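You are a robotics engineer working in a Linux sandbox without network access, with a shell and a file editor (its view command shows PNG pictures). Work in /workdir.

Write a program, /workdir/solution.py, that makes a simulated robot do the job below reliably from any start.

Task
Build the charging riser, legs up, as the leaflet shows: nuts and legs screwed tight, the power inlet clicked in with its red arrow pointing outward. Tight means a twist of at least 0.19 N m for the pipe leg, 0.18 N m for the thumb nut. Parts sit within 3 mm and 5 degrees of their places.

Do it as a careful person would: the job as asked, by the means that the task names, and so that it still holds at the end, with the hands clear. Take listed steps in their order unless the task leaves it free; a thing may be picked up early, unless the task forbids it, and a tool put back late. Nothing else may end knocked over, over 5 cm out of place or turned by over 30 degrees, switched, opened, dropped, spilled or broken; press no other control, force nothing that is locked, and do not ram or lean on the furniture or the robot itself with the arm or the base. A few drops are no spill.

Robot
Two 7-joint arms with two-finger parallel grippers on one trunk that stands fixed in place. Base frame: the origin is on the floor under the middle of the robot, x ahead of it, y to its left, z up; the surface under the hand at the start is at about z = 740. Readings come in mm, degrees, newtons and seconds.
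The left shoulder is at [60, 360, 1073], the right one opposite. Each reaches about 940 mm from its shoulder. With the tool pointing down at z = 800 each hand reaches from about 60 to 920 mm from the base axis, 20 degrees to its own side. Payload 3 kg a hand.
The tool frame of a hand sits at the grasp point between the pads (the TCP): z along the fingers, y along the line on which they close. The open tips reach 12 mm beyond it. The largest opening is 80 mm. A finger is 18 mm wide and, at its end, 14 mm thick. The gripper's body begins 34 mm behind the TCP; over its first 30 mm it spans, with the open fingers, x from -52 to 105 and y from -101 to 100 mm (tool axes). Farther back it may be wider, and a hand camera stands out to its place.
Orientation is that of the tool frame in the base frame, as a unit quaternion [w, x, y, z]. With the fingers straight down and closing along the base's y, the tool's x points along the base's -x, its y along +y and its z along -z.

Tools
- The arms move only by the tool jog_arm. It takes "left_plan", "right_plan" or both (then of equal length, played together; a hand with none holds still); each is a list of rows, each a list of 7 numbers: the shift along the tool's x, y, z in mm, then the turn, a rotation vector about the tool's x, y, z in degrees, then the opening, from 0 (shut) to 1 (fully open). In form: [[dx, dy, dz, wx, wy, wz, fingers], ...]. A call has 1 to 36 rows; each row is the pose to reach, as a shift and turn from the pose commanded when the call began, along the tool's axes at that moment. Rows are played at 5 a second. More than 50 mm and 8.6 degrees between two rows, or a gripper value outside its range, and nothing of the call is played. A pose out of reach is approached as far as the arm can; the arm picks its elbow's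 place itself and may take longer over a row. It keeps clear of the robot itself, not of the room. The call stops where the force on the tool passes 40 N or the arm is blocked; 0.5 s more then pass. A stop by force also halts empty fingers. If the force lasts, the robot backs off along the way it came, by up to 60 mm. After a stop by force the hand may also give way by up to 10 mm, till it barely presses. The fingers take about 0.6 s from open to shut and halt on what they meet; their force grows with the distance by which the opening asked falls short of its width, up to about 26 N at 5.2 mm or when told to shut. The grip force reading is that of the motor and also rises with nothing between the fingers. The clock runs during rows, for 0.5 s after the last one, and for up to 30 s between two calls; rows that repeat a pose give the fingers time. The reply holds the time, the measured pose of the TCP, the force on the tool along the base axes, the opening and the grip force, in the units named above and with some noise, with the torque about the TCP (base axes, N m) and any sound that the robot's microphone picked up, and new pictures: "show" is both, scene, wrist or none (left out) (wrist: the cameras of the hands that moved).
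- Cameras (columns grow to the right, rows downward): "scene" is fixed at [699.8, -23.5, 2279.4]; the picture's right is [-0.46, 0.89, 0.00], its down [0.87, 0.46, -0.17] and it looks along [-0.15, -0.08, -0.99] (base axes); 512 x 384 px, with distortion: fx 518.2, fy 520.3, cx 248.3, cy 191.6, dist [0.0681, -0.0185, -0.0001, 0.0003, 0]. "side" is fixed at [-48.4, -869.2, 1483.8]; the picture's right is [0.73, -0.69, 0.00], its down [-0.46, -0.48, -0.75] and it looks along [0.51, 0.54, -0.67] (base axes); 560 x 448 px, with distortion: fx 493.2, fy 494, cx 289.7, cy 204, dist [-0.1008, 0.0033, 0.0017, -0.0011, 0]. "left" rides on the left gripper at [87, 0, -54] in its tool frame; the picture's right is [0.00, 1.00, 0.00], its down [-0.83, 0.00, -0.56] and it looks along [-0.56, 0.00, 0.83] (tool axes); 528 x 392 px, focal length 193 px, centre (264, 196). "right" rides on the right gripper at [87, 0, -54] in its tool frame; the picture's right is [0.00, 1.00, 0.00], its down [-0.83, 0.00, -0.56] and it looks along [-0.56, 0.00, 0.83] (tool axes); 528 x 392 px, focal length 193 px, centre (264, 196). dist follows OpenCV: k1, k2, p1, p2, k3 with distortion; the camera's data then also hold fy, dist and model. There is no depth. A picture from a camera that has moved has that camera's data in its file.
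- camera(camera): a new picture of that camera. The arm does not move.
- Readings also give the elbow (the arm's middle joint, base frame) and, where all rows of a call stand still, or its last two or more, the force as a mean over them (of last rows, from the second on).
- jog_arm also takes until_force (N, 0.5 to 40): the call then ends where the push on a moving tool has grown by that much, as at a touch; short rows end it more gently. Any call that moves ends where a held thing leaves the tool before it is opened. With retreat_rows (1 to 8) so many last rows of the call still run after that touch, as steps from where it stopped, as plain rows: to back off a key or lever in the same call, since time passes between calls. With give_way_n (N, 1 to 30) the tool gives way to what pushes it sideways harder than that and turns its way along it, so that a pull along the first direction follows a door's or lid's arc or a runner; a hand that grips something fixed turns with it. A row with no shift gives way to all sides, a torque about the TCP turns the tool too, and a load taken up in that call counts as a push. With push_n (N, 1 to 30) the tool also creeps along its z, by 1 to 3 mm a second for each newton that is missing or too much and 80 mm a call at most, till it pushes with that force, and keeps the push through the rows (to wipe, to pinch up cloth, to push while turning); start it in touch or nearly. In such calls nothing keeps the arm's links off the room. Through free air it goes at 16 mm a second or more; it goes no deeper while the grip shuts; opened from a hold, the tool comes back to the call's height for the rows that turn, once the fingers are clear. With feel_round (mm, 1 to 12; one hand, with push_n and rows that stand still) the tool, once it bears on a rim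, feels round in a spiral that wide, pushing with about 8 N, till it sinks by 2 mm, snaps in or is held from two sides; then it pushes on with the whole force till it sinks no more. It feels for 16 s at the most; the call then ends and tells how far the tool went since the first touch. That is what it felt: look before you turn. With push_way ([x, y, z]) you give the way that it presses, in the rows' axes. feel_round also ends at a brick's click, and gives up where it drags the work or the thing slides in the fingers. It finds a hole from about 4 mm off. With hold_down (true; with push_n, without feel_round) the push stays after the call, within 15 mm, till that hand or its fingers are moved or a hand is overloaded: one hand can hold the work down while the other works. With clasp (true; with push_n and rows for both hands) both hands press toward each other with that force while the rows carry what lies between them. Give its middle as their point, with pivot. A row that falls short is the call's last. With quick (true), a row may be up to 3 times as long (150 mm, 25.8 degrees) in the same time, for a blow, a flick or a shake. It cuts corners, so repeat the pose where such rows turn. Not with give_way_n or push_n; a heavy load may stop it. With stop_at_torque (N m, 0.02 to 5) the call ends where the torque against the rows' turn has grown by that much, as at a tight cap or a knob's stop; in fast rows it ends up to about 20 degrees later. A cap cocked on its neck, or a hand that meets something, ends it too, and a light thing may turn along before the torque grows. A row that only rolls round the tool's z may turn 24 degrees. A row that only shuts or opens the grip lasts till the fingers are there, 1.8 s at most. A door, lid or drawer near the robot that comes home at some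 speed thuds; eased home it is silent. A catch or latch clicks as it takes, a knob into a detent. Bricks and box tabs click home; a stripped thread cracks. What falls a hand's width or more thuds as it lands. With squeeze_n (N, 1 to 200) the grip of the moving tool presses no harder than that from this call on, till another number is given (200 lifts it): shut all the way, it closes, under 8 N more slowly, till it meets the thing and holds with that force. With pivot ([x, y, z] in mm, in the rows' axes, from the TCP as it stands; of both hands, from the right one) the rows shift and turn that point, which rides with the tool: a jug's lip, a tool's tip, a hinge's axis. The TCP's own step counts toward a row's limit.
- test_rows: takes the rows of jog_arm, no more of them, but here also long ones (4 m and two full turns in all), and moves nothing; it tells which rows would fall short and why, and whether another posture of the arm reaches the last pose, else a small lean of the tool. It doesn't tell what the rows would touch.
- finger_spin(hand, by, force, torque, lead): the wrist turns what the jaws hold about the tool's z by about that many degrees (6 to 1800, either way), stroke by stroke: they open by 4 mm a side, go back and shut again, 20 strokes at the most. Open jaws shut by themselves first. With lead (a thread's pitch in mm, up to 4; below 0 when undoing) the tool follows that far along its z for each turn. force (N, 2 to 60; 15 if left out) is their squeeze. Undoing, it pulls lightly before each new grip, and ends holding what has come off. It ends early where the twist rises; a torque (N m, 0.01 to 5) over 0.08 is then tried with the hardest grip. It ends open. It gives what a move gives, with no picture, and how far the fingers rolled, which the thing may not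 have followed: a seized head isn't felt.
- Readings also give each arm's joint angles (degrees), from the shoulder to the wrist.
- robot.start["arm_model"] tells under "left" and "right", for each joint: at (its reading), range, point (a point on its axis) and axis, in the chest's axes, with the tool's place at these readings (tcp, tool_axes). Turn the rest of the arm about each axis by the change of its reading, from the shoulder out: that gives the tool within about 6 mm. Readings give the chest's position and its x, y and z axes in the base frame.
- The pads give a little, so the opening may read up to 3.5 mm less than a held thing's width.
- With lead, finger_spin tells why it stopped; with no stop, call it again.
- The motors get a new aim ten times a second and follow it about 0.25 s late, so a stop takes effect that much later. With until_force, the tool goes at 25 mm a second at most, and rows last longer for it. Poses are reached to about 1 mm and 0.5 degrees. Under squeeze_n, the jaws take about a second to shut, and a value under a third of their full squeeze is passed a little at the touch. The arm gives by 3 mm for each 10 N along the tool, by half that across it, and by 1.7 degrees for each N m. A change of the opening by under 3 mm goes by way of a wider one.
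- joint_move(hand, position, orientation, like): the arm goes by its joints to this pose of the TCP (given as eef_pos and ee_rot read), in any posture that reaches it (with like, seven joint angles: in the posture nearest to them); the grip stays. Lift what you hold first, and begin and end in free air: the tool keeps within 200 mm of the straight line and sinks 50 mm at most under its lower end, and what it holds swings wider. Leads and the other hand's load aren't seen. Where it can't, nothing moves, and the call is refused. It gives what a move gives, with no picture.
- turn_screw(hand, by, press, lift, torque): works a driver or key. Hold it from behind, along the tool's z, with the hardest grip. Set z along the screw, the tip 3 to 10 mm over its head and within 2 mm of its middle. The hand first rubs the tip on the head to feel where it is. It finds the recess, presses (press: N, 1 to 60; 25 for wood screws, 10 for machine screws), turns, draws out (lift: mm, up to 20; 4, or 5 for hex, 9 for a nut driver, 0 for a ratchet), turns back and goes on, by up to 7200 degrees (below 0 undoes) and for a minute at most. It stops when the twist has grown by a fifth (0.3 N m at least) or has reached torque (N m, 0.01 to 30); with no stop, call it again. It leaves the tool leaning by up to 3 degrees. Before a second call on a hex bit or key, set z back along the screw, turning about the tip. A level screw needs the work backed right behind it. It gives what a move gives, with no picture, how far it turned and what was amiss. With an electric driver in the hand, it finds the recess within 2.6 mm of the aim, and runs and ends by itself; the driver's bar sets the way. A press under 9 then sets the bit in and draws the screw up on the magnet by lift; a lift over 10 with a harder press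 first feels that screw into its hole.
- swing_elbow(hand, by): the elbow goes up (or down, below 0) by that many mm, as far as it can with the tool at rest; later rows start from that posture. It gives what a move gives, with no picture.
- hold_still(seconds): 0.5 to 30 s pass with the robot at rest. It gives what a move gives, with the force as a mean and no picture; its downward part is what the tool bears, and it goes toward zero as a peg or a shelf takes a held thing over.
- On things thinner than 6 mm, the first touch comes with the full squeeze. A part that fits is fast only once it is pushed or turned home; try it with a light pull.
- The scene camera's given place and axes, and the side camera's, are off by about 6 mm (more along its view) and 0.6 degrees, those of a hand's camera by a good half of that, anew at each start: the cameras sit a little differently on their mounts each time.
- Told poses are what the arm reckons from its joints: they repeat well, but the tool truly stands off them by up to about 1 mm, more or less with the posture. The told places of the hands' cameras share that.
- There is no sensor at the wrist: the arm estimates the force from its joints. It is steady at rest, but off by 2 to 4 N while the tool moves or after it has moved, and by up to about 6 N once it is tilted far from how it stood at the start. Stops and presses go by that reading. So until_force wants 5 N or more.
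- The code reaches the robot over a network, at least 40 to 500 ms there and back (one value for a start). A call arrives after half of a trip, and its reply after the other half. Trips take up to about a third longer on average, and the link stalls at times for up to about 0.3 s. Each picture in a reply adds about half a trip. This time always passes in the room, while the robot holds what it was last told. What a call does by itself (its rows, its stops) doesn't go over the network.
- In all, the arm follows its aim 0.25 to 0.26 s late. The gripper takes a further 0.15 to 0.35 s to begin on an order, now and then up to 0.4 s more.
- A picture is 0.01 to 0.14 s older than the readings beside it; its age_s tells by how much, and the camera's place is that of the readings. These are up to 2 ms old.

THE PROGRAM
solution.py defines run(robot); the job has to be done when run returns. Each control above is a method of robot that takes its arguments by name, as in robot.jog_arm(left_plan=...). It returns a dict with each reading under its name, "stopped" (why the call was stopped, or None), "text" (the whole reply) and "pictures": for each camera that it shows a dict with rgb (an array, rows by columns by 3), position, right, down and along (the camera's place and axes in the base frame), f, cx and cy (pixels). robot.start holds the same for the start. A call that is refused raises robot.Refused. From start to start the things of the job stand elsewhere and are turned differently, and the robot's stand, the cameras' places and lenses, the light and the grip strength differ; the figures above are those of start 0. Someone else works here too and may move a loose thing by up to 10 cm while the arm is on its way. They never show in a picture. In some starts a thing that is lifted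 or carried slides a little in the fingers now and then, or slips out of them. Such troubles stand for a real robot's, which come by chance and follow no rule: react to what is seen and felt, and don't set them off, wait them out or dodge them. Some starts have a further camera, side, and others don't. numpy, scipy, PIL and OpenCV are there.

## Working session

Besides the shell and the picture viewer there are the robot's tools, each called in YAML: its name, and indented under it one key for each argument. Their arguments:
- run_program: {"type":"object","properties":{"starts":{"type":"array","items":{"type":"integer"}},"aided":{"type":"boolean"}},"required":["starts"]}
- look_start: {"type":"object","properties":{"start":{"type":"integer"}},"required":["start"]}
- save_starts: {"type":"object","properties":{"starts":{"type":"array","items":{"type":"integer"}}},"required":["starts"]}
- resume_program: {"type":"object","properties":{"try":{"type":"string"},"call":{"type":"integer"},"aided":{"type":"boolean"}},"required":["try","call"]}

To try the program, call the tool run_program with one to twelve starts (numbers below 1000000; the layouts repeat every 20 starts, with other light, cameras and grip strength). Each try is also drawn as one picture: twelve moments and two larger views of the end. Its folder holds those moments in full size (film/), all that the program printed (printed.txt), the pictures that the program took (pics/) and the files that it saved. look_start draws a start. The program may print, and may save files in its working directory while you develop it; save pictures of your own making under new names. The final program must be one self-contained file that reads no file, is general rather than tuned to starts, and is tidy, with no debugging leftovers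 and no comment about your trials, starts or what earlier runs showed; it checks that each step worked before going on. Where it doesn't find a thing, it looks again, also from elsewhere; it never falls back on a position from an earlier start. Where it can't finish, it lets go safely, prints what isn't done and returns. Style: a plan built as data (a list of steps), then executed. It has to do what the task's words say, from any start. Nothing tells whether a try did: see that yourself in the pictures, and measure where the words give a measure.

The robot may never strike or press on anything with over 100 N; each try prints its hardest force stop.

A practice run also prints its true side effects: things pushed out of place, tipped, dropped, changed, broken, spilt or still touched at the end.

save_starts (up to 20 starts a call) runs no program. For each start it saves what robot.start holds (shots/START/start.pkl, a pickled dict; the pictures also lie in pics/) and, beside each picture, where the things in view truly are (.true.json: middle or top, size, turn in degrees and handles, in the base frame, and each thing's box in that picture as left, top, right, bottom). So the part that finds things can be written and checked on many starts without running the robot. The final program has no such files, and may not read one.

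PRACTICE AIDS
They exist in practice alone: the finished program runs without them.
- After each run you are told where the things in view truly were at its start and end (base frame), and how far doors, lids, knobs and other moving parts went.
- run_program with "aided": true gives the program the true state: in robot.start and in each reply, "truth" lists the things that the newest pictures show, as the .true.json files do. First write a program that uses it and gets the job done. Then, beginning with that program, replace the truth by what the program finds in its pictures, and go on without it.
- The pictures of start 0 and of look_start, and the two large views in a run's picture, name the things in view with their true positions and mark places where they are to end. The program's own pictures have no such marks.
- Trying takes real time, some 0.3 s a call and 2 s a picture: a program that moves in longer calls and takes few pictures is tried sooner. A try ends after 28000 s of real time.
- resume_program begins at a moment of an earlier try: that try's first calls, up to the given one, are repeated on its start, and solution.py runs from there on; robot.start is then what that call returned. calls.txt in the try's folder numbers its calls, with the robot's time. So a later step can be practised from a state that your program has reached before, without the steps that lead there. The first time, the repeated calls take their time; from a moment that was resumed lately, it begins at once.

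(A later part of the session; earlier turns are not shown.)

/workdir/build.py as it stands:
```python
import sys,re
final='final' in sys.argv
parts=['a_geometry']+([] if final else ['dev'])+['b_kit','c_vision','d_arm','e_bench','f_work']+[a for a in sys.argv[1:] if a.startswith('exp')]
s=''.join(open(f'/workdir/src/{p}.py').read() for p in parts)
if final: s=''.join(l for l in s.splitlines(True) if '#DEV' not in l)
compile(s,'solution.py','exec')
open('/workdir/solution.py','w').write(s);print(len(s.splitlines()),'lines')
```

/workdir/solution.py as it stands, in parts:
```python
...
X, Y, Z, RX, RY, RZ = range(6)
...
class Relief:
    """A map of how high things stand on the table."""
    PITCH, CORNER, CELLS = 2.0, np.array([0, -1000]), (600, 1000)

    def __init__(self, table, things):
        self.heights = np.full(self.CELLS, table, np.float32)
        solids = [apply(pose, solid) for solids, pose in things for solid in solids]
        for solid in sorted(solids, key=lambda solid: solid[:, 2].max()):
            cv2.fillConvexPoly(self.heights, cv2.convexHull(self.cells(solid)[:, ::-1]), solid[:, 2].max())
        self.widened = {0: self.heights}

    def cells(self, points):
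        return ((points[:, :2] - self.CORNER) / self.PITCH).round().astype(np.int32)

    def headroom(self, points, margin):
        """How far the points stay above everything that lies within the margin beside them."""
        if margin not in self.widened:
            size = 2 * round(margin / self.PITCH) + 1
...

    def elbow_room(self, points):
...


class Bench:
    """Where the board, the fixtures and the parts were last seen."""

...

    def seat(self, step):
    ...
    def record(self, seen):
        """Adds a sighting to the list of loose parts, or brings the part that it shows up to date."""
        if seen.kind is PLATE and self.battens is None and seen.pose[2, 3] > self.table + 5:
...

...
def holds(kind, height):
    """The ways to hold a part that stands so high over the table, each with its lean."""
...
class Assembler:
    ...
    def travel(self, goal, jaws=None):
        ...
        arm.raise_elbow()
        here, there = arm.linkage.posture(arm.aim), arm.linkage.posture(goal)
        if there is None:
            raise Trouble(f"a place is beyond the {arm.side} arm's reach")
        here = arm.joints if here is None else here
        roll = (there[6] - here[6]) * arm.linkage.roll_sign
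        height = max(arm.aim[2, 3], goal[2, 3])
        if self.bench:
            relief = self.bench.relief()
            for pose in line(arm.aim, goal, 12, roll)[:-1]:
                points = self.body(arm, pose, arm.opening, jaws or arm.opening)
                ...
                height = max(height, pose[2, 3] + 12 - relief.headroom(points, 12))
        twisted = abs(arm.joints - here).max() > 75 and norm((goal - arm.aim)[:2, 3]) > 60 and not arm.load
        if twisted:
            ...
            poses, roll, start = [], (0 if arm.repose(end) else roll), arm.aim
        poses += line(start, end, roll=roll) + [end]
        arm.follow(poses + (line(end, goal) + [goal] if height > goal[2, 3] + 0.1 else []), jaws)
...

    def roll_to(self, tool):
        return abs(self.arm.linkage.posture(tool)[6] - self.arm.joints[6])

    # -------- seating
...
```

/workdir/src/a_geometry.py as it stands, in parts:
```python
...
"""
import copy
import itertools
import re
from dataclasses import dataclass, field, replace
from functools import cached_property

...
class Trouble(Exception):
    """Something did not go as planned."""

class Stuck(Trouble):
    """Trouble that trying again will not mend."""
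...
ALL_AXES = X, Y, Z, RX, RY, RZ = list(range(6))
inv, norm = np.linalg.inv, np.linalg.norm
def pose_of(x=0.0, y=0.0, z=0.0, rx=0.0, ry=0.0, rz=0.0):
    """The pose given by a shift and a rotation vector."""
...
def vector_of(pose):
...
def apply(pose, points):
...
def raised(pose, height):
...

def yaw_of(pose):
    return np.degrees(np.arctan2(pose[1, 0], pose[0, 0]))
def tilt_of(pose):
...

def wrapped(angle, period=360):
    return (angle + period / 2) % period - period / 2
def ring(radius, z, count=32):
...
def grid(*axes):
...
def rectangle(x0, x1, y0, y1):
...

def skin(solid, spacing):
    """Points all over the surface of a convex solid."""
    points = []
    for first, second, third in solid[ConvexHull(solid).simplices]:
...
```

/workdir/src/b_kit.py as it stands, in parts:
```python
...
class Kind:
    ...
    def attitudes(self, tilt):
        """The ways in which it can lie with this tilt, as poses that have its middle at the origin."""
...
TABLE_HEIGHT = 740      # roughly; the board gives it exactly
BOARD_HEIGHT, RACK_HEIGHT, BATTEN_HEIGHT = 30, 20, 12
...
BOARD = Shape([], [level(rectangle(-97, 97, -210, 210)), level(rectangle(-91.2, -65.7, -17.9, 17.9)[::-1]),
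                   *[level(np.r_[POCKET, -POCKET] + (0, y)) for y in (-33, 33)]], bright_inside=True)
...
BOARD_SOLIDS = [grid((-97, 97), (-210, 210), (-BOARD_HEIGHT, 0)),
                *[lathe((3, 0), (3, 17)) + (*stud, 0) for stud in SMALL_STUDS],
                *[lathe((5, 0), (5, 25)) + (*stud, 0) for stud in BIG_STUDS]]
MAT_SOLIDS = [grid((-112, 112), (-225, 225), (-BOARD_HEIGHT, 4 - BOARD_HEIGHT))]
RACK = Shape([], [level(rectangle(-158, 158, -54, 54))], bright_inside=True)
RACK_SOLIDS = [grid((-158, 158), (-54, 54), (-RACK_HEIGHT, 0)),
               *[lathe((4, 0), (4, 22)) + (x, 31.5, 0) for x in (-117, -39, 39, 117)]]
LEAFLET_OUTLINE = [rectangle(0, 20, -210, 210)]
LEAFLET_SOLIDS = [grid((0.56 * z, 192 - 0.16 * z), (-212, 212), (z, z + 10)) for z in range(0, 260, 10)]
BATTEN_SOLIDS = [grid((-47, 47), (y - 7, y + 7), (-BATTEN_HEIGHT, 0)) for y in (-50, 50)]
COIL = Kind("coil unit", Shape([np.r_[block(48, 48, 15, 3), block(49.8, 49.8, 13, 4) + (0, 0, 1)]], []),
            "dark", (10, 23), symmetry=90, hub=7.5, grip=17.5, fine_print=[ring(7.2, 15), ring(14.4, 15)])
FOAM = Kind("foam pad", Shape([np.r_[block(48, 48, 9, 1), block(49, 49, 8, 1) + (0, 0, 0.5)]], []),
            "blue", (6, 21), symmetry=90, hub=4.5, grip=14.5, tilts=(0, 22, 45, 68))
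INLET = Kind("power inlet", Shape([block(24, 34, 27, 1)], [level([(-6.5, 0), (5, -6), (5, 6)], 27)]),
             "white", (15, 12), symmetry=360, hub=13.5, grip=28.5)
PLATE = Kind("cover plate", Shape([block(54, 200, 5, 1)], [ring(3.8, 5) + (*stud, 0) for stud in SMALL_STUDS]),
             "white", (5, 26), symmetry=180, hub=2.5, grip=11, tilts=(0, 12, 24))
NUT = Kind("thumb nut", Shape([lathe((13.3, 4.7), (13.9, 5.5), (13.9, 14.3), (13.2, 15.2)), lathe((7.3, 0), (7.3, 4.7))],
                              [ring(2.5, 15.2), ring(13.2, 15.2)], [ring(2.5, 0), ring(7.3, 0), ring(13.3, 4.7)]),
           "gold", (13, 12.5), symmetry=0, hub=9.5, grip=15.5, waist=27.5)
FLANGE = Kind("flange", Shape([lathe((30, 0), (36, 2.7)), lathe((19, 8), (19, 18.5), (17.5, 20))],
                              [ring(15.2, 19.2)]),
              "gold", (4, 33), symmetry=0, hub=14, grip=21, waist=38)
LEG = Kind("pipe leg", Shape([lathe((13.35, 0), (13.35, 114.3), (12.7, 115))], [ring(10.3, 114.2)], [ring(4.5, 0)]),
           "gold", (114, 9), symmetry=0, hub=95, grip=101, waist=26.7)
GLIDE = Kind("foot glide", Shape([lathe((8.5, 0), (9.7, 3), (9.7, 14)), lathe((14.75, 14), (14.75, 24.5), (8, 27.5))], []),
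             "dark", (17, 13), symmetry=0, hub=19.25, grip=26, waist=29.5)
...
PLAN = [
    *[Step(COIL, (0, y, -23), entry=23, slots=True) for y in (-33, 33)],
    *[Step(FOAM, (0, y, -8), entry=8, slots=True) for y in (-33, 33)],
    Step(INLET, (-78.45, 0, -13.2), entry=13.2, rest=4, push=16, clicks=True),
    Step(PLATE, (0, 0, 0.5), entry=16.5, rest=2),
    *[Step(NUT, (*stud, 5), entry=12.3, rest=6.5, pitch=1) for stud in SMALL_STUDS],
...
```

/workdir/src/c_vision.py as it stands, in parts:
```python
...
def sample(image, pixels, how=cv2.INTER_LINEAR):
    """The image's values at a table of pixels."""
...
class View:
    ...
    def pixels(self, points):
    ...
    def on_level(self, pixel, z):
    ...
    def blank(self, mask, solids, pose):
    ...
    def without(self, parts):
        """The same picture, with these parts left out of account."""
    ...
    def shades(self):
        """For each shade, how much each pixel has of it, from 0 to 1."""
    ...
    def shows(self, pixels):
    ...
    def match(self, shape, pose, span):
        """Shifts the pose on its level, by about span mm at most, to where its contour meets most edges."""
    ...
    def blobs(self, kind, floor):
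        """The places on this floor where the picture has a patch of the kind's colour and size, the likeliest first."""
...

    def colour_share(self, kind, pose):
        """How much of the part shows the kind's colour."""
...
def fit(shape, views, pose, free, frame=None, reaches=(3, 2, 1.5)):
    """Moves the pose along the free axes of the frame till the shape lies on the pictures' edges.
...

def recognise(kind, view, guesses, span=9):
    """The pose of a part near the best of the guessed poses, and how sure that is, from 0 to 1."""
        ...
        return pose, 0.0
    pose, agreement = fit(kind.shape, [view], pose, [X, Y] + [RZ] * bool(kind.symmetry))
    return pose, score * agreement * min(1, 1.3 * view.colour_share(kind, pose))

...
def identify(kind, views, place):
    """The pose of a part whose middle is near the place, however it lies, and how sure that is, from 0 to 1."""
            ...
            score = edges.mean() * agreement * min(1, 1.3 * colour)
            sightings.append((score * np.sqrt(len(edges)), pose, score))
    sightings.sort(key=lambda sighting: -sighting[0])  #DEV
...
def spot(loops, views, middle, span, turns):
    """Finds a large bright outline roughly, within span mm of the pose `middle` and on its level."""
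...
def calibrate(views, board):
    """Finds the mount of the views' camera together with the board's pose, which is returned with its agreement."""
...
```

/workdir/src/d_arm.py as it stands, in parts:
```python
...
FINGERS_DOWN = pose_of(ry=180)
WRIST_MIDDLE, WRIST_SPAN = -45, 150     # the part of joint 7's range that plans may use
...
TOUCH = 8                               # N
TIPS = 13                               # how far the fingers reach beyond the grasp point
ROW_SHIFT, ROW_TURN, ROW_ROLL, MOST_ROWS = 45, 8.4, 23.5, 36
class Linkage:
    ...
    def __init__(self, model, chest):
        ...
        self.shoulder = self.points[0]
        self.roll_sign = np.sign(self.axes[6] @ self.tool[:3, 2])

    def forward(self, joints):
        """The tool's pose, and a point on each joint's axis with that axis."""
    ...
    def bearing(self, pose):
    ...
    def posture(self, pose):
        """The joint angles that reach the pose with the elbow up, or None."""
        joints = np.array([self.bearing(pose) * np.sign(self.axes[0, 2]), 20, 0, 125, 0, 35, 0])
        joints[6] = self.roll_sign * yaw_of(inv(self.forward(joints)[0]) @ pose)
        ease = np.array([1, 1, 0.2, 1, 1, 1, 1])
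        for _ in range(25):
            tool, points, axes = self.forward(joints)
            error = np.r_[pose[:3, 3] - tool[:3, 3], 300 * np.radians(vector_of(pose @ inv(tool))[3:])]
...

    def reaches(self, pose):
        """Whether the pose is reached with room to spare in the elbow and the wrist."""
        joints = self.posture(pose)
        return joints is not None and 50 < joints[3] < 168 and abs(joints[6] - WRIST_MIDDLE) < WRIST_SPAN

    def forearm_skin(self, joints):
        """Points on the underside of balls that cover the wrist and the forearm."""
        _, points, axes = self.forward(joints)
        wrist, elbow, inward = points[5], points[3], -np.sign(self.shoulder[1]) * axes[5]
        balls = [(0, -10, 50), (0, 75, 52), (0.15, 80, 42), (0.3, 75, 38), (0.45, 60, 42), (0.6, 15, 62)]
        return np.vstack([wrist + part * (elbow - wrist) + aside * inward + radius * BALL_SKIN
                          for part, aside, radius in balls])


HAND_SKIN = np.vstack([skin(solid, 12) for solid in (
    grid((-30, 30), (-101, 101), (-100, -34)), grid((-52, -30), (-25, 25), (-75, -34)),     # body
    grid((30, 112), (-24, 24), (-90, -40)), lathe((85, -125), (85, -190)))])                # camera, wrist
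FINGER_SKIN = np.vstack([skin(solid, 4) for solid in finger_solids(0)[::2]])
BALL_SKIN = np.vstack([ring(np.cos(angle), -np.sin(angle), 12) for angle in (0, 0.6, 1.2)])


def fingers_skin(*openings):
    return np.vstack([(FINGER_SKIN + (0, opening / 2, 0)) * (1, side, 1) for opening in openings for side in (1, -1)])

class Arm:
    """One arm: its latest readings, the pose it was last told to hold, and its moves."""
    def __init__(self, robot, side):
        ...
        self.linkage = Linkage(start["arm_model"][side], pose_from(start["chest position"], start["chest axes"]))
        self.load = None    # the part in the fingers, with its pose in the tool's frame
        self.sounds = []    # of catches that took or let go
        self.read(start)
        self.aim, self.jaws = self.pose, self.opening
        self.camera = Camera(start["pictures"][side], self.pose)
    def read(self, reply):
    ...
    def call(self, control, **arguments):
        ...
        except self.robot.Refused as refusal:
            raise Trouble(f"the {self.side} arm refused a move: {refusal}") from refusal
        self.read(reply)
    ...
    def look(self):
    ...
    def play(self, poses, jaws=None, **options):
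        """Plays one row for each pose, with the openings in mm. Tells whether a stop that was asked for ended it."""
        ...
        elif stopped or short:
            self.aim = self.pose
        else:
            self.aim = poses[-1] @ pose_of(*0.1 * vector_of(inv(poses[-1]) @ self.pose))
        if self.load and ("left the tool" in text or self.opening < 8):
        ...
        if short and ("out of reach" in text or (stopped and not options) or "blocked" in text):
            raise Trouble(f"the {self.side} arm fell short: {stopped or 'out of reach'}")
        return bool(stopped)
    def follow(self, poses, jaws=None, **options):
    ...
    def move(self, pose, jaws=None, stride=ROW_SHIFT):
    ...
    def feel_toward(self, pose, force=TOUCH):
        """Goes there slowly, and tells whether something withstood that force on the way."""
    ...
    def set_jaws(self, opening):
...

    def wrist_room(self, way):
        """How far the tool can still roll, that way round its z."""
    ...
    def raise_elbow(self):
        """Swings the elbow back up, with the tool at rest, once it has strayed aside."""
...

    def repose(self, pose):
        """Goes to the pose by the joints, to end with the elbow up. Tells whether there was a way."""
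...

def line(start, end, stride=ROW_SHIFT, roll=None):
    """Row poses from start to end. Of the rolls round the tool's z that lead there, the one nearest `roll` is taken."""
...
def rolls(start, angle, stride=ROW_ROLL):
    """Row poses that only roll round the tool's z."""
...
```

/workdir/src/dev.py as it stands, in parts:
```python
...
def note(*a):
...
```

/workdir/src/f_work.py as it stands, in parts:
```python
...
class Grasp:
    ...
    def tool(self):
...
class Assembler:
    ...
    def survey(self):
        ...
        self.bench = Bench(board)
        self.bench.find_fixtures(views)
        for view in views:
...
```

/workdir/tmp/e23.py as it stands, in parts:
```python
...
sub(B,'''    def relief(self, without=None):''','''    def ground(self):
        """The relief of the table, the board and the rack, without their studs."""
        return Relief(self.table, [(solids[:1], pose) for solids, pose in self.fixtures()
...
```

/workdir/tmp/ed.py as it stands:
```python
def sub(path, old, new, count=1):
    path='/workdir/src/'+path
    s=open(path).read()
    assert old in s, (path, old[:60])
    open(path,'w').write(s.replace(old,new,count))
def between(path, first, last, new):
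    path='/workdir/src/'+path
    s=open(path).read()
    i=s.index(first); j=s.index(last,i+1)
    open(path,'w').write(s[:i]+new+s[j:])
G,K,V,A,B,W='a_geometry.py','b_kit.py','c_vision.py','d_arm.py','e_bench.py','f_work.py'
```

```bash
cd /workdir; cp -r src src_bak2; cd tmp; cat > e25.py <<'E'
from ed import *
sub(K,'''symmetry=0, hub=14, grip=21, waist=38)''','''symmetry=0, hub=14, grip=21, waist=38, tilts=(0, 22, 45, 68))''')
sub(G,'''def wrapped(''','''def lean_of(tool):
    return 180 - tilt_of(tool)


def wrapped(''')
sub(G,'''

def skin(''','''
def skin(''')
sub(V,'''    pose, agreement = fit(kind.shape, [view], pose, [X, Y] + [RZ] * bool(kind.symmetry))
''','''    pose, agreement = fit(kind.shape, [view], pose, level_axes(kind, pose))
''')
sub(V,'''def recognise(''','''def level_axes(kind, pose):
    """The axes along which a part can be seen to move on a level floor."""
    return [X, Y, RZ] if kind.symmetry or 10 < tilt_of(pose) < 170 else [X, Y]


def recognise(''')
sub(V,"sightings.append((score * np.sqrt(len(edges)), pose, score))","sightings.append((score * np.sqrt(len(edges)) * (1.05 if tilt_of(pose) < 10 else 1), pose, score))")

# ---- arm
sub(A,"FINGER_SKIN = np.vstack([skin(solid, 4) for","FINGER_SKIN = np.vstack([skin(solid * (1, 1, 1.22), 4) for")
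between(A,'    def reaches(self','    def forearm_skin','''    def reaches(self, pose):
        """Whether the pose is reached with room to spare in the joints, and away from the other shoulder."""
        joints = self.posture(pose)
        if joints is None:
            return False
        wrist = self.forward(joints)[1][5]
        return (50 < joints[3] < 168 and abs(joints[4]) < 120 and joints[5] > 0
                and abs(joints[6] - WRIST_MIDDLE) < WRIST_SPAN
                and norm((wrist - self.shoulder * (1, -1, 1))[:2]) > 300 and wrist[1] / self.shoulder[1] > -1.1)

''')
sub(A,'''        self.read(start)
''','''        self.tangled = False    # whether it has fallen short since it last got a fresh posture
        self.read(start)
''')
sub(A,'''            raise Trouble(f"the {self.side} arm fell short''','''            self.tangled = not stopped
            raise Trouble(f"the {self.side} arm fell short''')
sub(A,'''        self.aim = self.pose
        return True
''','''        self.aim, self.tangled = self.pose, False
        return True
''')
E
python e25.py
cat > ../src/e_bench.py <<'E'


# ---------------------------------------------------------------- the workbench

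SEEN, SURE = 0.35, 0.5      # the least scores of a part that counts as seen, and as seen beyond doubt


@dataclass(eq=False)
class Part:
    kind: Kind
    pose: np.ndarray
    score: float = 1.0
    doubtful: bool = False      # it has to be examined before it is taken
    examined: bool = False      # its pose was found from all sides
    failed: list = field(default_factory=list)     # the grasps that were tried on it

    @property
    def middle(self):
        return apply(self.pose, self.kind.middle)


class Relief:
    """A map of how high things stand on the table."""
    PITCH, CORNER, CELLS = 2.0, np.array([0, -1000]), (600, 1000)

    def __init__(self, table, things):
        self.heights = np.full(self.CELLS, table, np.float32)
        solids = [apply(pose, solid) for solids, pose in things for solid in solids]
        for solid in sorted(solids, key=lambda solid: solid[:, 2].max()):
            cv2.fillConvexPoly(self.heights, cv2.convexHull(self.cells(solid)[:, ::-1]), solid[:, 2].max())
        self.widened = {0: self.heights}

    def cells(self, points):
        return ((points[:, :2] - self.CORNER) / self.PITCH).round().astype(np.int32)

    def clearances(self, points, margin=0):
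        """How far each point stays above everything that lies within the margin beside it."""
        if margin not in self.widened:
            size = 2 * round(margin / self.PITCH) + 1
            self.widened[margin] = cv2.dilate(self.heights, cv2.getStructuringElement(cv2.MORPH_ELLIPSE, (size, size)))
        points = np.atleast_2d(points)
        rows, columns = np.clip(self.cells(points), 0, np.array(self.CELLS) - 1).T
        return points[:, 2] - self.widened[margin][rows, columns]

    def headroom(self, points, margin=0):
        return self.clearances(points, margin).min()

    def elbow_room(self, points):
        """The widest margin, of a few, with which the points are clear; below zero by how many of them are not."""
        for margin in (20, 12, 8, 4, 2):
            clashes = (self.clearances(points, margin) < -0.5).sum()
            if not clashes:
                return margin
        return -(clashes + 4 * (self.clearances(points) < -0.5).sum()) / 10


def solids_of(parts):
    return [(part.kind.shape.solids, part.pose) for part in parts]


class Bench:
    """Where the board, the fixtures and the parts were last seen."""

    def __init__(self, board, views):
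        self.board, self.mat, self.table = board, board, board[2, 3] - BOARD_HEIGHT
        self.loose, self.fitted = [], []
        self.on_table = list(apply(board, BOARD_SOLIDS[0]))
        rack, score = spot(RACK.marks, views, raised(board, RACK_HEIGHT - BOARD_HEIGHT), 550, range(-90, 90, 2))
        self.rack = fit(RACK, views, rack, [X, Y, RZ])[0] if score > 0.35 else None
        leaflet, score = spot(LEAFLET_OUTLINE, views, board @ pose_of(300, 0, -BOARD_HEIGHT), 135, range(-30, 31))
        self.leaflet = leaflet if score > 0.25 else None
        self.battens = None
        note("fixtures", vector_of(inv(board) @ self.rack), vector_of(inv(board) @ leaflet), score)  #DEV
        for view in views:
            self.notice(view)
        for part in self.loose:
            part.doubtful = part.score < SURE

    def seat(self, step):
        return self.board @ pose_of(*step.seat)

    def stock(self, kind):
        return [part for part in self.loose if part.kind is kind and not part.doubtful]

    def needed(self, kind):
        return sum(step.kind is kind for step in PLAN[len(self.fitted):])

    def ground(self):
        """The relief of the table, the board and the rack, without their studs."""
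        slabs = (BOARD_SOLIDS[:1], self.board), (RACK_SOLIDS[:1], self.rack)
        return Relief(self.table, [slab for slab in slabs if slab[1] is not None])

    def relief(self, without=None):
        fixtures = ((BOARD_SOLIDS, self.board), (MAT_SOLIDS, self.mat), (RACK_SOLIDS, self.rack),
                    (BATTEN_SOLIDS, self.battens), (LEAFLET_SOLIDS, self.leaflet))
        parts = [part for part in self.loose + self.fitted if part is not without]
        return Relief(self.table, [fixture for fixture in fixtures if fixture[1] is not None] + solids_of(parts))

    def depths_on_table(self, places):
        """How far each place lies inside the area in which the table is known to be."""
        outline = cv2.convexHull(np.float32(self.on_table)[:, :2].copy())
        return np.array([cv2.pointPolygonTest(outline, place[:2].tolist(), True) for place in places])

    def free_spots(self, kind):
        """Places on the table with room for a part and the fingers, each with that room."""
        relief, places = self.relief(), grid(range(300, 900, 16), range(-700, 700, 16), [self.table])
        places = places[self.depths_on_table(places) > 0]
        room = cv2.distanceTransform(np.uint8(relief.heights < self.table + 1), cv2.DIST_L2, 5) * relief.PITCH
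        rooms = room[tuple(relief.cells(places).T)] - kind.radius
        return list(zip(places[rooms > 6], rooms[rooms > 6]))

    def follow_board(self, view, *held):
        """Brings the board's pose up to date, as it lies loose. Tells whether it was seen."""
        view = view.without(self.fitted + list(held))
        board, agreement = max((fit(BOARD, [view], self.board, [X, Y, Z, RZ], reaches=reaches)
                                for reaches in ((3, 2, 1.5), (12, 8, 4, 2, 1.5))), key=lambda result: result[1])
        note("board", vector_of(inv(self.board) @ board), round(agreement, 2))  #DEV
        if agreement > SURE:
            self.move_board(board)
        return agreement > SURE

    def move_board(self, board):
        for part in self.fitted:
            part.pose = board @ inv(self.board) @ part.pose
        self.board = board

    def unexplained(self, view, parts):
        """The pixels that show neither the hand, nor the leaflet, nor one of these parts."""
        mask = view.clear.copy()
        for solids, pose in solids_of(parts) + [(LEAFLET_SOLIDS, self.leaflet)] * (self.leaflet is not None):
            view.blank(mask, solids, pose)
        return mask

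    def guesses(self, kind, view, ground):
        """For each patch of the picture that may be an upright part of this kind, the poses that it might have."""
        if kind is PLATE:
            for floor in (BATTEN_HEIGHT, 0):
                middle = pose_of(*view.tool[:2, 3], self.table + floor + kind.height)
                pose, _ = spot([rectangle(-27, 27, -100, 100)], [view], middle, 270, range(-90, 90, 2))
                yield [raised(pose, -kind.height)]
            return
        for floor in self.table + np.array([0, RACK_HEIGHT, BOARD_HEIGHT]):
            for place in view.blobs(kind, floor)[:12]:
                if abs(ground.headroom(place)) < 2:
                    yaws = yaw_of(self.board) + np.arange(0, kind.symmetry or 1, 250 / kind.radius)
                    yield [pose_of(*place, rz=yaw) for yaw in yaws]

    def notice(self, view):
        """Records the upright loose parts that the picture shows."""
        ground = self.ground()
        unexplained = self.unexplained(view, self.fitted + [part for part in self.loose if part.examined])

        def is_new(kind, pose):
            return sample(unexplained, view.pixels(apply(pose, [[(0, 0, kind.core[0])]])))[0, 0] > 0.5

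        for kind in filter(self.needed, (LEG, PLATE, FLANGE, COIL, FOAM, INLET, NUT, GLIDE)):
            sightings = [Part(kind, *recognise(kind, view, poses), doubtful=True)
                         for poses in self.guesses(kind, view, ground) if is_new(kind, poses[0])]
            for part in sorted(sightings, key=lambda part: -part.score):
                if part.score > SEEN and is_new(kind, part.pose):
                    view.blank(unexplained, kind.shape.solids, part.pose)
                    self.record(part)

    def record(self, seen):
        """Adds a sighting to the list of loose parts, or brings the part that it shows up to date."""
        if seen.kind is PLATE and self.battens is None and seen.pose[2, 3] > self.table + 5:
            self.battens = seen.pose
        if seen.score > 0.55:
            self.on_table.append(seen.middle)
        for part in self.loose:
            if part.kind is seen.kind and norm((part.middle - seen.middle)[:2]) < 24:
                if seen.examined:
                    part.pose, part.doubtful, part.examined = seen.pose, False, True
                elif seen.score > part.score - 0.2 and not part.examined:
                    part.pose = seen.pose
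                part.score = max(part.score, seen.score)
                return
        self.loose.append(seen)

    def strays(self, kind, view):
        """The places of patches that have the kind's colour and outline but no explanation, the likeliest first."""
        covers = [part for part in self.loose + self.fitted if part.kind is not PLATE or kind.shade == PLATE.shade]
        unexplained = self.unexplained(view, covers)
        if kind.shade == "dark":
            off_mat, off_board = np.ones((2, *unexplained.shape), np.float32)
            view.blank(off_mat, MAT_SOLIDS, self.mat)
            view.blank(off_board, BOARD_SOLIDS[:1], self.board)
            unexplained *= np.maximum(off_mat, 1 - off_board)
        ground, patches = self.ground(), []
        for pixel, area in view.patches(kind, unexplained):
            ray = (view.on_level(pixel, self.table + height) for height in range(60, 0, -2))
            place = next(place for place in ray if ground.headroom(place) < 18)
            area *= (apply(inv(view.pose), place)[2] / view.focus) ** 2
            if 0.5 < area / kind.size / kind.radius < 9 and self.depths_on_table([place])[0] > -160:
                poses = [pose_of(*place) @ attitude for tilt in kind.tilts for attitude in kind.attitudes(tilt)]
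                patches.append((max(view.match(kind.shape, pose, 12)[0] for pose in poses), place))
        note("strays", *[(round(float(a), 2), b.round()) for a, b in patches])  #DEV
        return [place for likeness, place in sorted(patches, key=lambda patch: -patch[0]) if likeness > 0.45]

    def examine(self, kind, views, place):
        """Records how a part of this kind lies at the place, if the pictures show one there."""
        pose, score = identify(kind, views, place)
        if np.radians(min(tilt_of(pose), 180 - tilt_of(pose))) * kind.size < 2.2:
            middle, yaw = apply(pose, kind.middle), yaw_of(pose if kind.symmetry else self.board)
            level_pose = pose_of(*middle, rz=yaw) @ pose_of(rx=180 * (tilt_of(pose) > 90)) @ pose_of(*-kind.middle)
            pose, _ = fit(kind.shape, views, level_pose, level_axes(kind, level_pose) + [Z])
        elif not kind.symmetry:
            pose = pose @ pose_of(rz=np.degrees(np.arctan2(pose[2, 1], pose[2, 0])))    # to make its y level
        part = Part(kind, raised(pose, max(0, self.table - apply(pose, kind.corners)[:, 2].min())), score, examined=True)
        alike = [other for other in self.loose + self.fitted if other.kind.shade == kind.shade
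                 and (other in self.fitted or other.kind is not kind and not other.doubtful)]
        note("examined", kind.name, part.middle, "tilt %.0f score %.2f" % (tilt_of(pose), score))  #DEV
        if score > SEEN and Relief(self.table, solids_of(alike)).headroom(part.middle) > -3:
            self.record(part)
        self.loose = [other for other in self.loose
                      if not (other.doubtful and other.kind is kind and norm(other.middle - place) < 15)]

    def take_seated(self, step):
        """Strikes a part off the loose ones if it has fallen into the step's seat, and tells whether one has."""
        for part in self.stock(step.kind):
            pose = inv(self.seat(step)) @ part.pose
            turn = wrapped(yaw_of(pose), step.kind.symmetry or 1)
            highest = step.entry if step.slots else step.rest + 3.5
            if norm(apply(pose, step.kind.middle)[:2]) < 4 and pose[2, 3] < highest and max(abs(turn), tilt_of(pose)) < 12:
                self.loose.remove(part)
                return True
        return False
E
cat > e26.py <<'E'
from ed import *
sub(V,'''    def colour_share(''','''    def patches(self, kind, within):
        """The middle and the area, in pixels, of each patch of the kind's colour within a mask."""
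        shade = self.shades.get(f"deep {kind.shade}", self.shades[kind.shade])
        mask = np.uint8(cv2.blur(shade, (3, 3)) * cv2.erode(within, np.ones((5, 5))) > 0.5)
        for operation, size in ((cv2.MORPH_OPEN, 2), (cv2.MORPH_CLOSE, 9), (cv2.MORPH_OPEN, 5)):
            mask = cv2.morphologyEx(mask, operation, np.ones((size, size)))
        _, _, boxes, middles = cv2.connectedComponentsWithStats(mask)
        return zip(middles[1:], boxes[1:, cv2.CC_STAT_AREA])

    def colour_share(''')
E
python e26.py; sed -n '/def check_load/,/def let_go/p' ../src/f_work.py | head -3
```

```text
    def check_load(self):
        """Looks how the part sits in the fingers now, as it may have slid down or turned. Returns the picture."""
        arm, view = self.arm, self.arm.look()
```

```bash
cd /workdir/tmp; cat > e27.py <<'E'
from ed import *
between(B,'    def examine(self','    def take_seated','''    def make_out(self, kind, views, place):
        """The part that the pictures show at the place, set level if it nearly is."""
        pose, score = identify(kind, views, place)
        if np.radians(min(tilt_of(pose), lean_of(pose))) * kind.size < 2.2:
            middle, yaw = apply(pose, kind.middle), yaw_of(pose if kind.symmetry else self.board)
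            pose = pose_of(*middle, rz=yaw) @ pose_of(rx=180 * (tilt_of(pose) > 90)) @ pose_of(*-kind.middle)
            pose, _ = fit(kind.shape, views, pose, level_axes(kind, pose) + [Z])
        elif not kind.symmetry:
            pose = pose @ pose_of(rz=np.degrees(np.arctan2(pose[2, 1], pose[2, 0])))    # its y becomes level
        note("examined", kind.name, apply(pose, kind.middle), "tilt %.0f score %.2f" % (tilt_of(pose), score))  #DEV
        return Part(kind, raised(pose, max(0, self.table - apply(pose, kind.corners)[:, 2].min())), score, examined=True)

    def examine(self, kind, views, place):
        """Settles whether a part of this kind lies at the place, and how."""
        if views:
            seen = self.make_out(kind, views, place)
            others = self.fitted + [part for part in self.loose if part.kind is not kind and not part.doubtful]
            alike = Relief(self.table, solids_of(part for part in others if part.kind.shade == kind.shade))
            if seen.score > SEEN and alike.headroom(seen.middle) > -3:
                self.record(seen)
        self.loose = [part for part in self.loose
                      if not (part.doubtful and part.kind is kind and norm(part.middle - place) < 15)]

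''')
E
python e27.py
cat > ../src/f_work.py <<'E'


# ---------------------------------------------------------------- planning

HIGH, LOW = 110, 45     # heights over a grasp from which the hand looks at the part
MOST_LEAN = 50          # of the hand in picking up
REGRASP_COST = 30       # in degrees of lean, as all costs of grasps are


@dataclass
class Grasp:
    arm: Arm
    part: Part
    hold: np.ndarray        # the tool's pose in the part's frame
    opening: float          # on the way down
    direct: bool            # whether it also reaches the seat
    cost: float

    @property
    def tool(self):
        return self.part.pose @ self.hold


def hold_of(kind, turn=0, lean=0):
    return pose_of(z=kind.hub, rz=turn) @ pose_of(ry=lean) @ pose_of(z=kind.grip - kind.hub) @ FINGERS_DOWN


def width_between(kind, hold):
    return kind.waist or np.ptp(kind.corners @ hold[:3, 1])


def is_snagged(kind, hold):
    """Whether the part itself is in the way of the fingers or of the palm."""
    x, y, z = apply(inv(hold), kind.skin).T
    return z.min() < -PALM or ((abs(x) < 10) & (abs(y) > width_between(kind, hold) / 2 + 2) & (z < TIPS)).any()


def placings(arm, hold, place, step=None):
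    """The tool poses within reach that put a part, held like this, at the place."""
    period = step.kind.symmetry if step and step.kind.symmetry else 20
    tools = [place @ pose_of(rz=turn) @ hold for turn in range(0, 360, period)]
    return [tool for tool in tools
            if not (step and step.slots and abs(tool[:3, 1] @ place[:3, 0]) < 0.7) and arm.linkage.reaches(tool)]


def rate_grasp(arm, part, hold, direct, relief):
    """The grasp with this hold, drawn back a little if that frees the fingers. None if it cannot be made."""
    kind, tool, linkage = part.kind, part.pose @ hold, arm.linkage
    if lean_of(tool) > MOST_LEAN or abs(tool[2, 1]) > (0.6 if kind.symmetry else 0.3) or is_snagged(kind, hold):
        return None
    if not (linkage.reaches(tool) and linkage.reaches(raised(tool, HIGH))):
        return None
    width, options = width_between(kind, hold), []
    for back, gap in itertools.product((0, 2.5, 5), (18, 8)):
        room = relief.elbow_room(arm.body(tool, width, width + gap) - back * tool[:3, 2])
        options.append((80 / (room + gap / 8) + 6 * back if room > 0 else 110 - room + 3 * back, back, gap))
    cost, back, gap = min(options)
    failures = sum(1 + 2 * (other.arm is arm) + 2 * np.allclose(other.hold[:3, :3], hold[:3, :3], atol=0.3)
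                   for other in part.failed)
    cost += (REGRASP_COST * (not direct) + 8 * failures + 60 * abs(tool[2, 1]) + lean_of(tool) / 5
             + 3 * ((linkage.posture(tool)[6] - WRIST_MIDDLE) / WRIST_SPAN) ** 2
             + 20 * (linkage.bearing(tool) * arm.outward < -60))
    return Grasp(arm, part, hold @ pose_of(z=-back), width + gap, direct, cost)


def best_grasp(arms, bench, parts, step):
    """The best grasp for one of the parts, or None. The first arm is preferred."""
    kind, seat, best = step.kind, bench.seat(step), None
    turns = {0: range(0, 360, 15), 180: (90, 270)}.get(kind.symmetry, range(0, 360, 90))
    reliefs = {part: bench.relief(without=part) for part in parts}

    @cache
    def can_seat(arm, turn):
        return bool(placings(arm, hold_of(kind, turn), seat, step))

    for lean in sorted(range(-174, 180, 6), key=abs):
        if best and best.cost < abs(lean) + REGRASP_COST:
            break
        for arm, part, turn in itertools.product(arms, parts, turns):
            direct = not lean and tilt_of(part.pose) < 1 and can_seat(arm, turn if kind.symmetry else 0)
            grasp = rate_grasp(arm, part, hold_of(kind, turn, lean), direct, reliefs[part])
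            if grasp:
                grasp.cost += abs(lean) + 3 * (arm is not arms[0]) + norm((part.pose - seat)[:2, 3]) / 200
                best = grasp if not best or grasp.cost < best.cost else best
    return best


def most_upright(load, opening):
    """The pose of a held part over the origin in which it is as upright as the floor lets the hand make it."""
    hold, fingers = inv(load.pose), fingers_skin(opening)
    for turn in sorted(range(-180, 180, 3), key=abs):
        pose = pose_of(0, 0, 0, *hold[:3, 1] * turn)
        pose = raised(pose, -apply(pose, load.kind.corners)[:, 2].min())
        tool = pose @ hold
        fall = max(0, 6 - apply(tool, HAND_SKIN)[:, 2].min(), 1 - apply(tool, fingers)[:, 2].min())
        if fall < 4 + abs(turn) / 14 and lean_of(tool) < 70:
            break
    return raised(pose, fall)


def resting_places(arms, bench, step):
    """Level poses on the table at which the first arm has room to put its load down, the handiest first."""
    arm, relief = arms[0], bench.relief()
    hold = most_upright(arm.load, arm.opening) @ inv(arm.load.pose)
    takers = [other for other in arms if placings(other, hold_of(step.kind), bench.seat(step))]

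    def cost(spot):
        place, room = spot
        strain = sum(max(0, abs(norm((place - user.linkage.shoulder)[:2]) - 560) - 170) for user in {arm, *takers[:1]})
        walled = relief.headroom(ring(110, 45) + place, 20) < 0
        return 2 * strain + 40 * walled + 3000 / min(room, 45) + norm(place - arm.pose[:3, 3]) / 10

    tried = []
    for place, _ in sorted(bench.free_spots(step.kind), key=cost):
        if all(norm(place - other) > 45 for other in tried):
            tried.append(place)
            tools = placings(arm, hold, pose_of(*place))
            rooms = [relief.elbow_room(arm.body(raised(tool, 3), arm.opening, arm.opening + 14)) - arm.roll_to(tool) / 100
                     for tool in tools]
            for index in np.argsort(rooms)[:-4:-1]:
                if rooms[index] > 8:
                    yield tools[index] @ inv(hold)


# ---------------------------------------------------------------- the work

ATTEMPTS = 12           # for one step
PRESS = 27              # N, with the fingertips
PROBES = [(0, 0, 0), *ring(1.1, 0, 6), *ring(2.2, 0, 10)]     # shifts with which a seat is felt for
TIGHT = 0.26            # N m
FINAL_TURN = 24         # with all the twist that the fingers have, as the torque reading is coarse


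class Assembler:
    def __init__(self, robot):
        self.arms = [Arm(robot, "left"), Arm(robot, "right")]      # the first is at work, the other keeps away
        self.bench = None
        self.taken_from = None
        self.flaws = []

    @property
    def arm(self):
        return self.arms[0]

    # -------- moving about

    def use(self, arm):
        """Makes this the arm at work."""
        for other in self.arms:
            if other is not arm and norm((other.pose - other.rest)[:3, 3]) > 30:
                self.travel(other.rest, 80, other)
        self.arms.sort(key=lambda other: other is not arm)

    def travel(self, goal, jaws=None, arm=None):
        """Takes the hand up, across and down to the goal, no higher than the things on the way require."""
        arm = arm or self.arm
        arm.raise_elbow()
        here, there = arm.linkage.posture(arm.aim), arm.linkage.posture(goal)
        if there is None:
            raise Trouble(f"a place is beyond the {arm.side} arm's reach")
        here = arm.joints if here is None else here
        roll = (there[6] - here[6]) * arm.linkage.roll_sign
        height = max(arm.aim[2, 3], goal[2, 3])
        if self.bench:
            relief = self.bench.relief()
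            for pose in line(arm.aim, goal, 12, roll)[:-1]:
                body = arm.body(pose, arm.opening, jaws or arm.opening)
                height = max(height, pose[2, 3] + 12 - relief.headroom(body, 12))
        twisted = abs(arm.joints - here).max() > 75 and norm((goal - arm.aim)[:2, 3]) > 60 and not arm.load
        if twisted or arm.tangled:
            height = max(height + 50, TABLE_HEIGHT + 240 + (arm.load.kind.grip if arm.load else 0))
            roll = (there[6] - arm.untangle(at_height(goal, height))[6]) * arm.linkage.roll_sign
        start, end = at_height(arm.aim, height), at_height(goal, height)
        ascent = line(arm.aim, start) + [start] if abs(height - arm.aim[2, 3]) > 1 else []
        arm.follow(ascent + line(start, end, roll=roll) + [end], jaws)
        if height > goal[2, 3] + 0.1:
            arm.move(goal)

    def cleared(self, arm, pose):
        """The pose, raised as far as the open hand needs to keep off everything."""
        return raised(pose, max(0, 10 - self.bench.relief().headroom(arm.body(pose, 80), 12))) if self.bench else pose

    def look_from(self, goal):
        """A picture from the goal, or from as near it as the arm reaches."""
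        for back in range(0, 300, 20):
            pose = self.cleared(self.arm, pose_of(-back) @ goal)
            if self.arm.linkage.reaches(pose):
                self.travel(pose, 80)
                break
        return self.arm.look()

    def views_round(self, place, height):
        """Pictures of a place from four sides, taken one by one by the arm that gets round it best."""
        def poses(arm):
            frame = pose_of(*place, rz=arm.linkage.bearing(pose_of(*place)))
            for turn in range(0, 360, 90):
                options = (frame @ pose_of(ry=lean) @ pose_of(z=height, rz=turn) for lean in (0, -20, 20, -40))
                options = (self.cleared(arm, pose @ FINGERS_DOWN) for pose in options)
                yield from itertools.islice(filter(arm.linkage.reaches, options), 1)

        rounds = {arm: list(poses(arm)) for arm in self.arms}
        self.use(max(self.arms, key=lambda arm: sum(1 - lean_of(pose) / 80 for pose in rounds[arm]) + (arm is self.arm)))
        for pose in sorted(rounds[self.arm], key=lambda pose: self.arm.linkage.posture(pose)[6]):
            yield self.look_from(pose)

    # -------- finding things

    def find_board(self):
        for ahead, aside in ((None, None), (480, 200), (400, 330), (620, 200)):
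            for arm in self.arms if ahead else []:
                self.travel(pose_of(ahead, aside * arm.outward, TABLE_HEIGHT + 320) @ FINGERS_DOWN, 80, arm)
            views = [arm.look() for arm in self.arms]
            board, score = spot(BOARD.marks, views, pose_of(550, 0, TABLE_HEIGHT + BOARD_HEIGHT), 350, range(-90, 90, 3))
            if score > 0.25:
                return max((board, board @ pose_of(rz=180)), key=lambda pose: sum(
                    fit(BOARD, [view], pose, ALL_AXES, reaches=(8, 4, 2, 1.5))[1] for view in views))
        raise Trouble("the board is nowhere to be seen")

    def calibrate_camera(self, board):
        """Learns how the camera of the arm at work sits and how it shows the table. Returns the board's pose."""
        side, views = self.arm.outward, []
        for height, turn, tip, lean in ((160, 0, 0, -20), (100, -90, 0, -30), (100, -170, 0, 0), (110, -80, -30, 0)):
            place = board[:3, 3] + (-30, 55 * side, height)
            views.append(self.look_from(pose_of(*place, tip * side, lean) @ pose_of(rz=turn * side) @ FINGERS_DOWN))
        board, agreement = calibrate(views, board)
        note("calibrated", vector_of(board), agreement, vector_of(self.arm.camera.mount))  #DEV
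        if agreement < 0.7:
            self.arm.camera.mount = self.arm.camera.told_mount
            raise Trouble("the pictures of the board do not agree")
        around = grid(range(-200, 180, 10), range(-290, 291, 10), [-BOARD_HEIGHT])
        around = apply(board, around[(abs(around[:, :2]) > (135, 250)).any(1)])
        colours = [sample(view.rgb, view.pixels(around)[None])[0][view.shows(view.pixels(around))] for view in views]
        self.arm.camera.table_colour = np.median(np.vstack(colours), axis=0)
        return board

    def overviews(self, arm, board, turn=0):
        """Pictures of this arm's side of the table, taken one by one."""
        side = arm.outward
        for x, y in ((-120, 140), (90, 280), (140, 480), (-90, 460)):
            self.use(arm)
            yield self.look_from(pose_of(*board[:3, 3] + (x, y * side, 220), rz=-turn * side) @ FINGERS_DOWN)

    def survey(self):
        """Finds the board, calibrates both cameras on it and looks over the table."""
        for _ in range(3):
            try:
                board, views = self.find_board(), []
                for arm in list(self.arms):
                    self.use(arm)
                    board = self.calibrate_camera(board)
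                    views += self.overviews(arm, board)
                self.bench = Bench(board, views)
                note("parts", *[f"\n   {p.kind.name} {vector_of(p.pose)[[0, 1, 2, 5]].round()} {p.score:.2f}" for p in sorted(self.bench.loose, key=lambda p: p.kind.name)])  #DEV
                return
            except Trouble as trouble:
                print(f"Survey: {trouble}; trying again.")
        raise Stuck("the table could not be surveyed")

    def examine(self, kind, place):
        note("examine", kind.name, place)  #DEV
        self.bench.examine(kind, list(self.views_round(place, LOW + max(kind.height, kind.size))), place)

    def look_for(self, kind, wanted, views):
        """Examines what may be a part of this kind till so many are known, using no more views than it takes."""
        def doubts():
            parts = sorted(self.bench.loose, key=lambda part: -part.score)
            return [part.middle for part in parts if part.kind is kind and part.doubtful]

        def leads():
            yield from doubts()
            for view in views:
                self.bench.notice(view)
                yield from doubts()
                yield from self.bench.strays(kind, view)

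        places, tried = leads(), []
        while len(self.bench.stock(kind)) < wanted and (place := next(places, None)) is not None:
            if all(norm(place - other) > 12 for other in tried):
                tried.append(place)
                self.examine(kind, place)

    def look_round(self, step):
        """Looks for a part that has gone missing: in its seat if the hand is near that, and then round the hand."""
        kind, place, bench = step.kind, self.arm.pose[:3, 3], self.bench
        seat = apply(raised(bench.seat(step), step.rest), kind.middle)
        if norm((place - seat)[:2]) < 60:
            self.examine(kind, seat)
        self.look_for(kind, bench.needed(kind), self.views_round((*place[:2], bench.table), 210))

    def search(self, kind):
        """Looks over the whole table, from ever other sides, till a part of this kind is known."""
        rounds = itertools.product((0, 90, 170), list(self.arms))
        self.look_for(kind, 1, (view for turn, arm in rounds for view in self.overviews(arm, self.bench.board, turn)))
        if not self.bench.stock(kind):
            raise Stuck(f"no {kind.name} is to be seen")

    # -------- picking up

    def choose_grasp(self, step):
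        """A grasp for a part that the step needs. One that has fallen on the board comes first."""
        self.search(step.kind)
        parts, board = self.bench.stock(step.kind), inv(self.bench.board)
        on_board = [part for part in parts if (abs(apply(board, part.middle)) < BOARD_SOLIDS[0].max(0))[:2].all()]
        grasp = best_grasp(self.arms, self.bench, on_board, step) or best_grasp(self.arms, self.bench, parts, step)
        if not grasp:
            self.bench.loose = [part for part in self.bench.loose if part not in parts]
            raise Trouble(f"no {step.kind.name} is within reach")
        note("grasp", step.kind.name, grasp.arm.side, vector_of(grasp.tool @ FINGERS_DOWN), "hold", vector_of(grasp.hold @ FINGERS_DOWN)[2:3], round(lean_of(grasp.hold)), grasp.opening, grasp.direct, round(grasp.cost, 1))  #DEV
        return grasp

    def look_at(self, grasp):
        """Looks at the part twice on the way down to its grasp, and brings its pose up to date."""
        part, kind, views = grasp.part, grasp.part.kind, []
        for height in (HIGH, LOW):
            self.travel(raised(grasp.tool, height), grasp.opening)
            views.append(self.arm.look())
            if height == HIGH:
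                self.bench.notice(views[0])
            pose, score = recognise(kind, views[-1], [part.pose])
            shift = norm(apply(pose, kind.middle) - part.middle)
            note("look", kind.name, height, vector_of(inv(part.pose) @ pose), round(score, 2))  #DEV
            if score < 0.15 or (shift > 6 if part.examined else height == LOW and (shift > 2.5 or score < 0.4)):
                raise Trouble(f"the {kind.name} does not lie as it did")
            part.pose = pose if score > SEEN else part.pose
        pose, agreement = fit(kind.shape, views, part.pose, level_axes(kind, part.pose) + [Z])
        note("height", vector_of(inv(part.pose) @ pose), round(agreement, 2))  #DEV
        is_off = abs((pose - part.pose)[2, 3]) > 3.5 and pose[2, 3] > self.bench.table
        if not part.examined and (is_off or agreement < 0.55):
            raise Trouble(f"the {kind.name} needs a closer look")

    def pick_up(self, grasp):
        arm, part, kind = grasp.arm, grasp.part, grasp.part.kind
        self.use(arm)
        part.doubtful = True    # till it is in the hand
        part.failed.append(grasp)
        self.look_at(grasp)
        arm.play(line(arm.aim, grasp.tool @ pose_of(z=-25)))
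        if arm.feel_toward(grasp.tool):
            if norm((arm.pose - grasp.tool)[:3, 3]) > 5:
                raise Trouble(f"the hand met something beside the {kind.name}")
            arm.move(arm.aim @ pose_of(z=-1))
        arm.set_jaws(0)
        if abs(arm.opening + 1 - width_between(kind, grasp.hold)) > 3.5:
            raise Trouble(f"the fingers did not close on the {kind.name}")
        self.bench.loose.remove(part)
        self.taken_from = part.pose
        held = arm.pose @ inv(grasp.hold)
        pose = pose_of(rz=yaw_of(held @ inv(part.pose))) @ part.pose
        pose[:2, 3] = held[:2, 3]
        seen, score = fit(kind.shape, [arm.look()], pose, [X], pose_of(rz=yaw_of(arm.pose)), (6, 3, 1.5))
        arm.load = Part(kind, inv(arm.pose) @ (seen if score > 0.4 else pose))
        note("gripped", vector_of(arm.load.pose @ grasp.hold), round(score, 2))  #DEV
        self.draw_out()

    def draw_out(self):
        """Slides a part out from under whatever overhangs it, and lifts it."""
        arm, relief = self.arm, self.bench.relief()
        top = apply(arm.pose @ arm.load.pose, arm.load.kind.skin)
        top[:, 2] = top[:, 2].max()
        if top[0, 2] < self.bench.table + BATTEN_HEIGHT and relief.headroom(top, 2) < 0:
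            body = arm.body(raised(arm.pose, 2), arm.opening)
            shifts = np.vstack([ring(distance, 1, 16) for distance in (12, 20, 28, 36, 44)])
            shift = max(shifts, key=lambda shift: min(4, relief.elbow_room(body + shift)))
            arm.move(pose_of(*shift) @ arm.aim, stride=6)
        arm.move(raised(arm.aim, 30), stride=20)

    # -------- putting down

    def check_load(self):
        """Looks how the part sits in the fingers now, as it may have slid down or turned. Returns the picture."""
        arm, view = self.arm, self.arm.look()
        shape, pose = arm.load.kind.shape, arm.pose @ arm.load.pose
        _, guess = view.match(shape, pose, 12)
        turned, agreement = fit(shape, [view], guess, [X, Y, Z, RY], arm.pose)
        guess = max((raised(pose, -drop) for drop in np.arange(-3, 9, 0.7)), key=lambda at: view.match(shape, at, 0)[0])
        slid, slid_agreement = fit(shape, [view], guess, [Z])
        note("load", vector_of(inv(arm.pose) @ turned @ inv(arm.load.pose)), round(agreement, 2), round((slid - pose)[2, 3], 2), round(slid_agreement, 2), "SLID" * bool(abs(slid - pose)[2, 3] > 1.2), "TURNED" * bool(slid_agreement < 0.55 * agreement))  #DEV
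        if max(agreement, slid_agreement) > 0.4:
            is_turned = slid_agreement < (0.8 if arm.load.kind is PLATE else 0.55) * agreement
            arm.load.pose = inv(arm.pose) @ (turned if is_turned else slid)
        return view

    def let_go(self, gap=14):
        arm = self.arm
        arm.load = None
        arm.set_jaws(arm.opening + gap)
        arm.move(raised(arm.aim, LOW + 10), stride=20)

    def resting_place(self, step):
        """The place on the table from which the held part is best taken up again."""
        attitude, rated = most_upright(self.arm.load, self.arm.opening), []
        for place in itertools.islice(resting_places(self.arms, self.bench, step), 24):
            grasp = best_grasp(self.arms, self.bench, [Part(step.kind, place @ attitude)], step)
            rated.append((grasp.cost if grasp else np.inf, place))
            if rated[-1][0] < 25 + (15 + max(0, tilt_of(attitude) - 30)) * (tilt_of(attitude) > 1):
                break
        return min(rated, key=lambda entry: entry[0])[1] if rated else self.taken_from @ inv(attitude)

    def set_down(self, step):
        """Puts the held part on the table, upright or as nearly so as the hold allows."""
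        arm, place = self.arm, self.resting_place(step)
        self.travel(raised(place, 18) @ most_upright(arm.load, arm.opening) @ inv(arm.load.pose))
        self.check_load()
        target = place @ most_upright(arm.load, arm.opening)
        note("set down", vector_of(target), "tilt", round(tilt_of(target)), "lean", round(lean_of(target @ inv(arm.load.pose))))  #DEV
        arm.play(line(arm.aim, raised(target, 8) @ inv(arm.load.pose)))
        arm.feel_toward(raised(target, -3) @ inv(arm.load.pose))
        may_roll = tilt_of(target) > 1 or lean_of(arm.pose) > 40
        self.bench.record(Part(step.kind, target, doubtful=may_roll))
        self.let_go()
        if may_roll:
            self.look_round(step)

    # -------- seating

    def gap(self, step):
        """How high the held part stands over its seat."""
        return (self.arm.pose @ self.arm.load.pose - self.bench.seat(step))[2, 3]

    def seating_pose(self, step, hold):
        """The handiest pose of the tool that has a part, held like this, in its seat."""
        arm, relief = self.arm, self.bench.relief()

        def worth(tool):
            wound_up = arm.linkage.roll_sign * (arm.linkage.posture(tool)[6] - WRIST_MIDDLE) < 0
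            room = relief.elbow_room(arm.linkage.body(tool))
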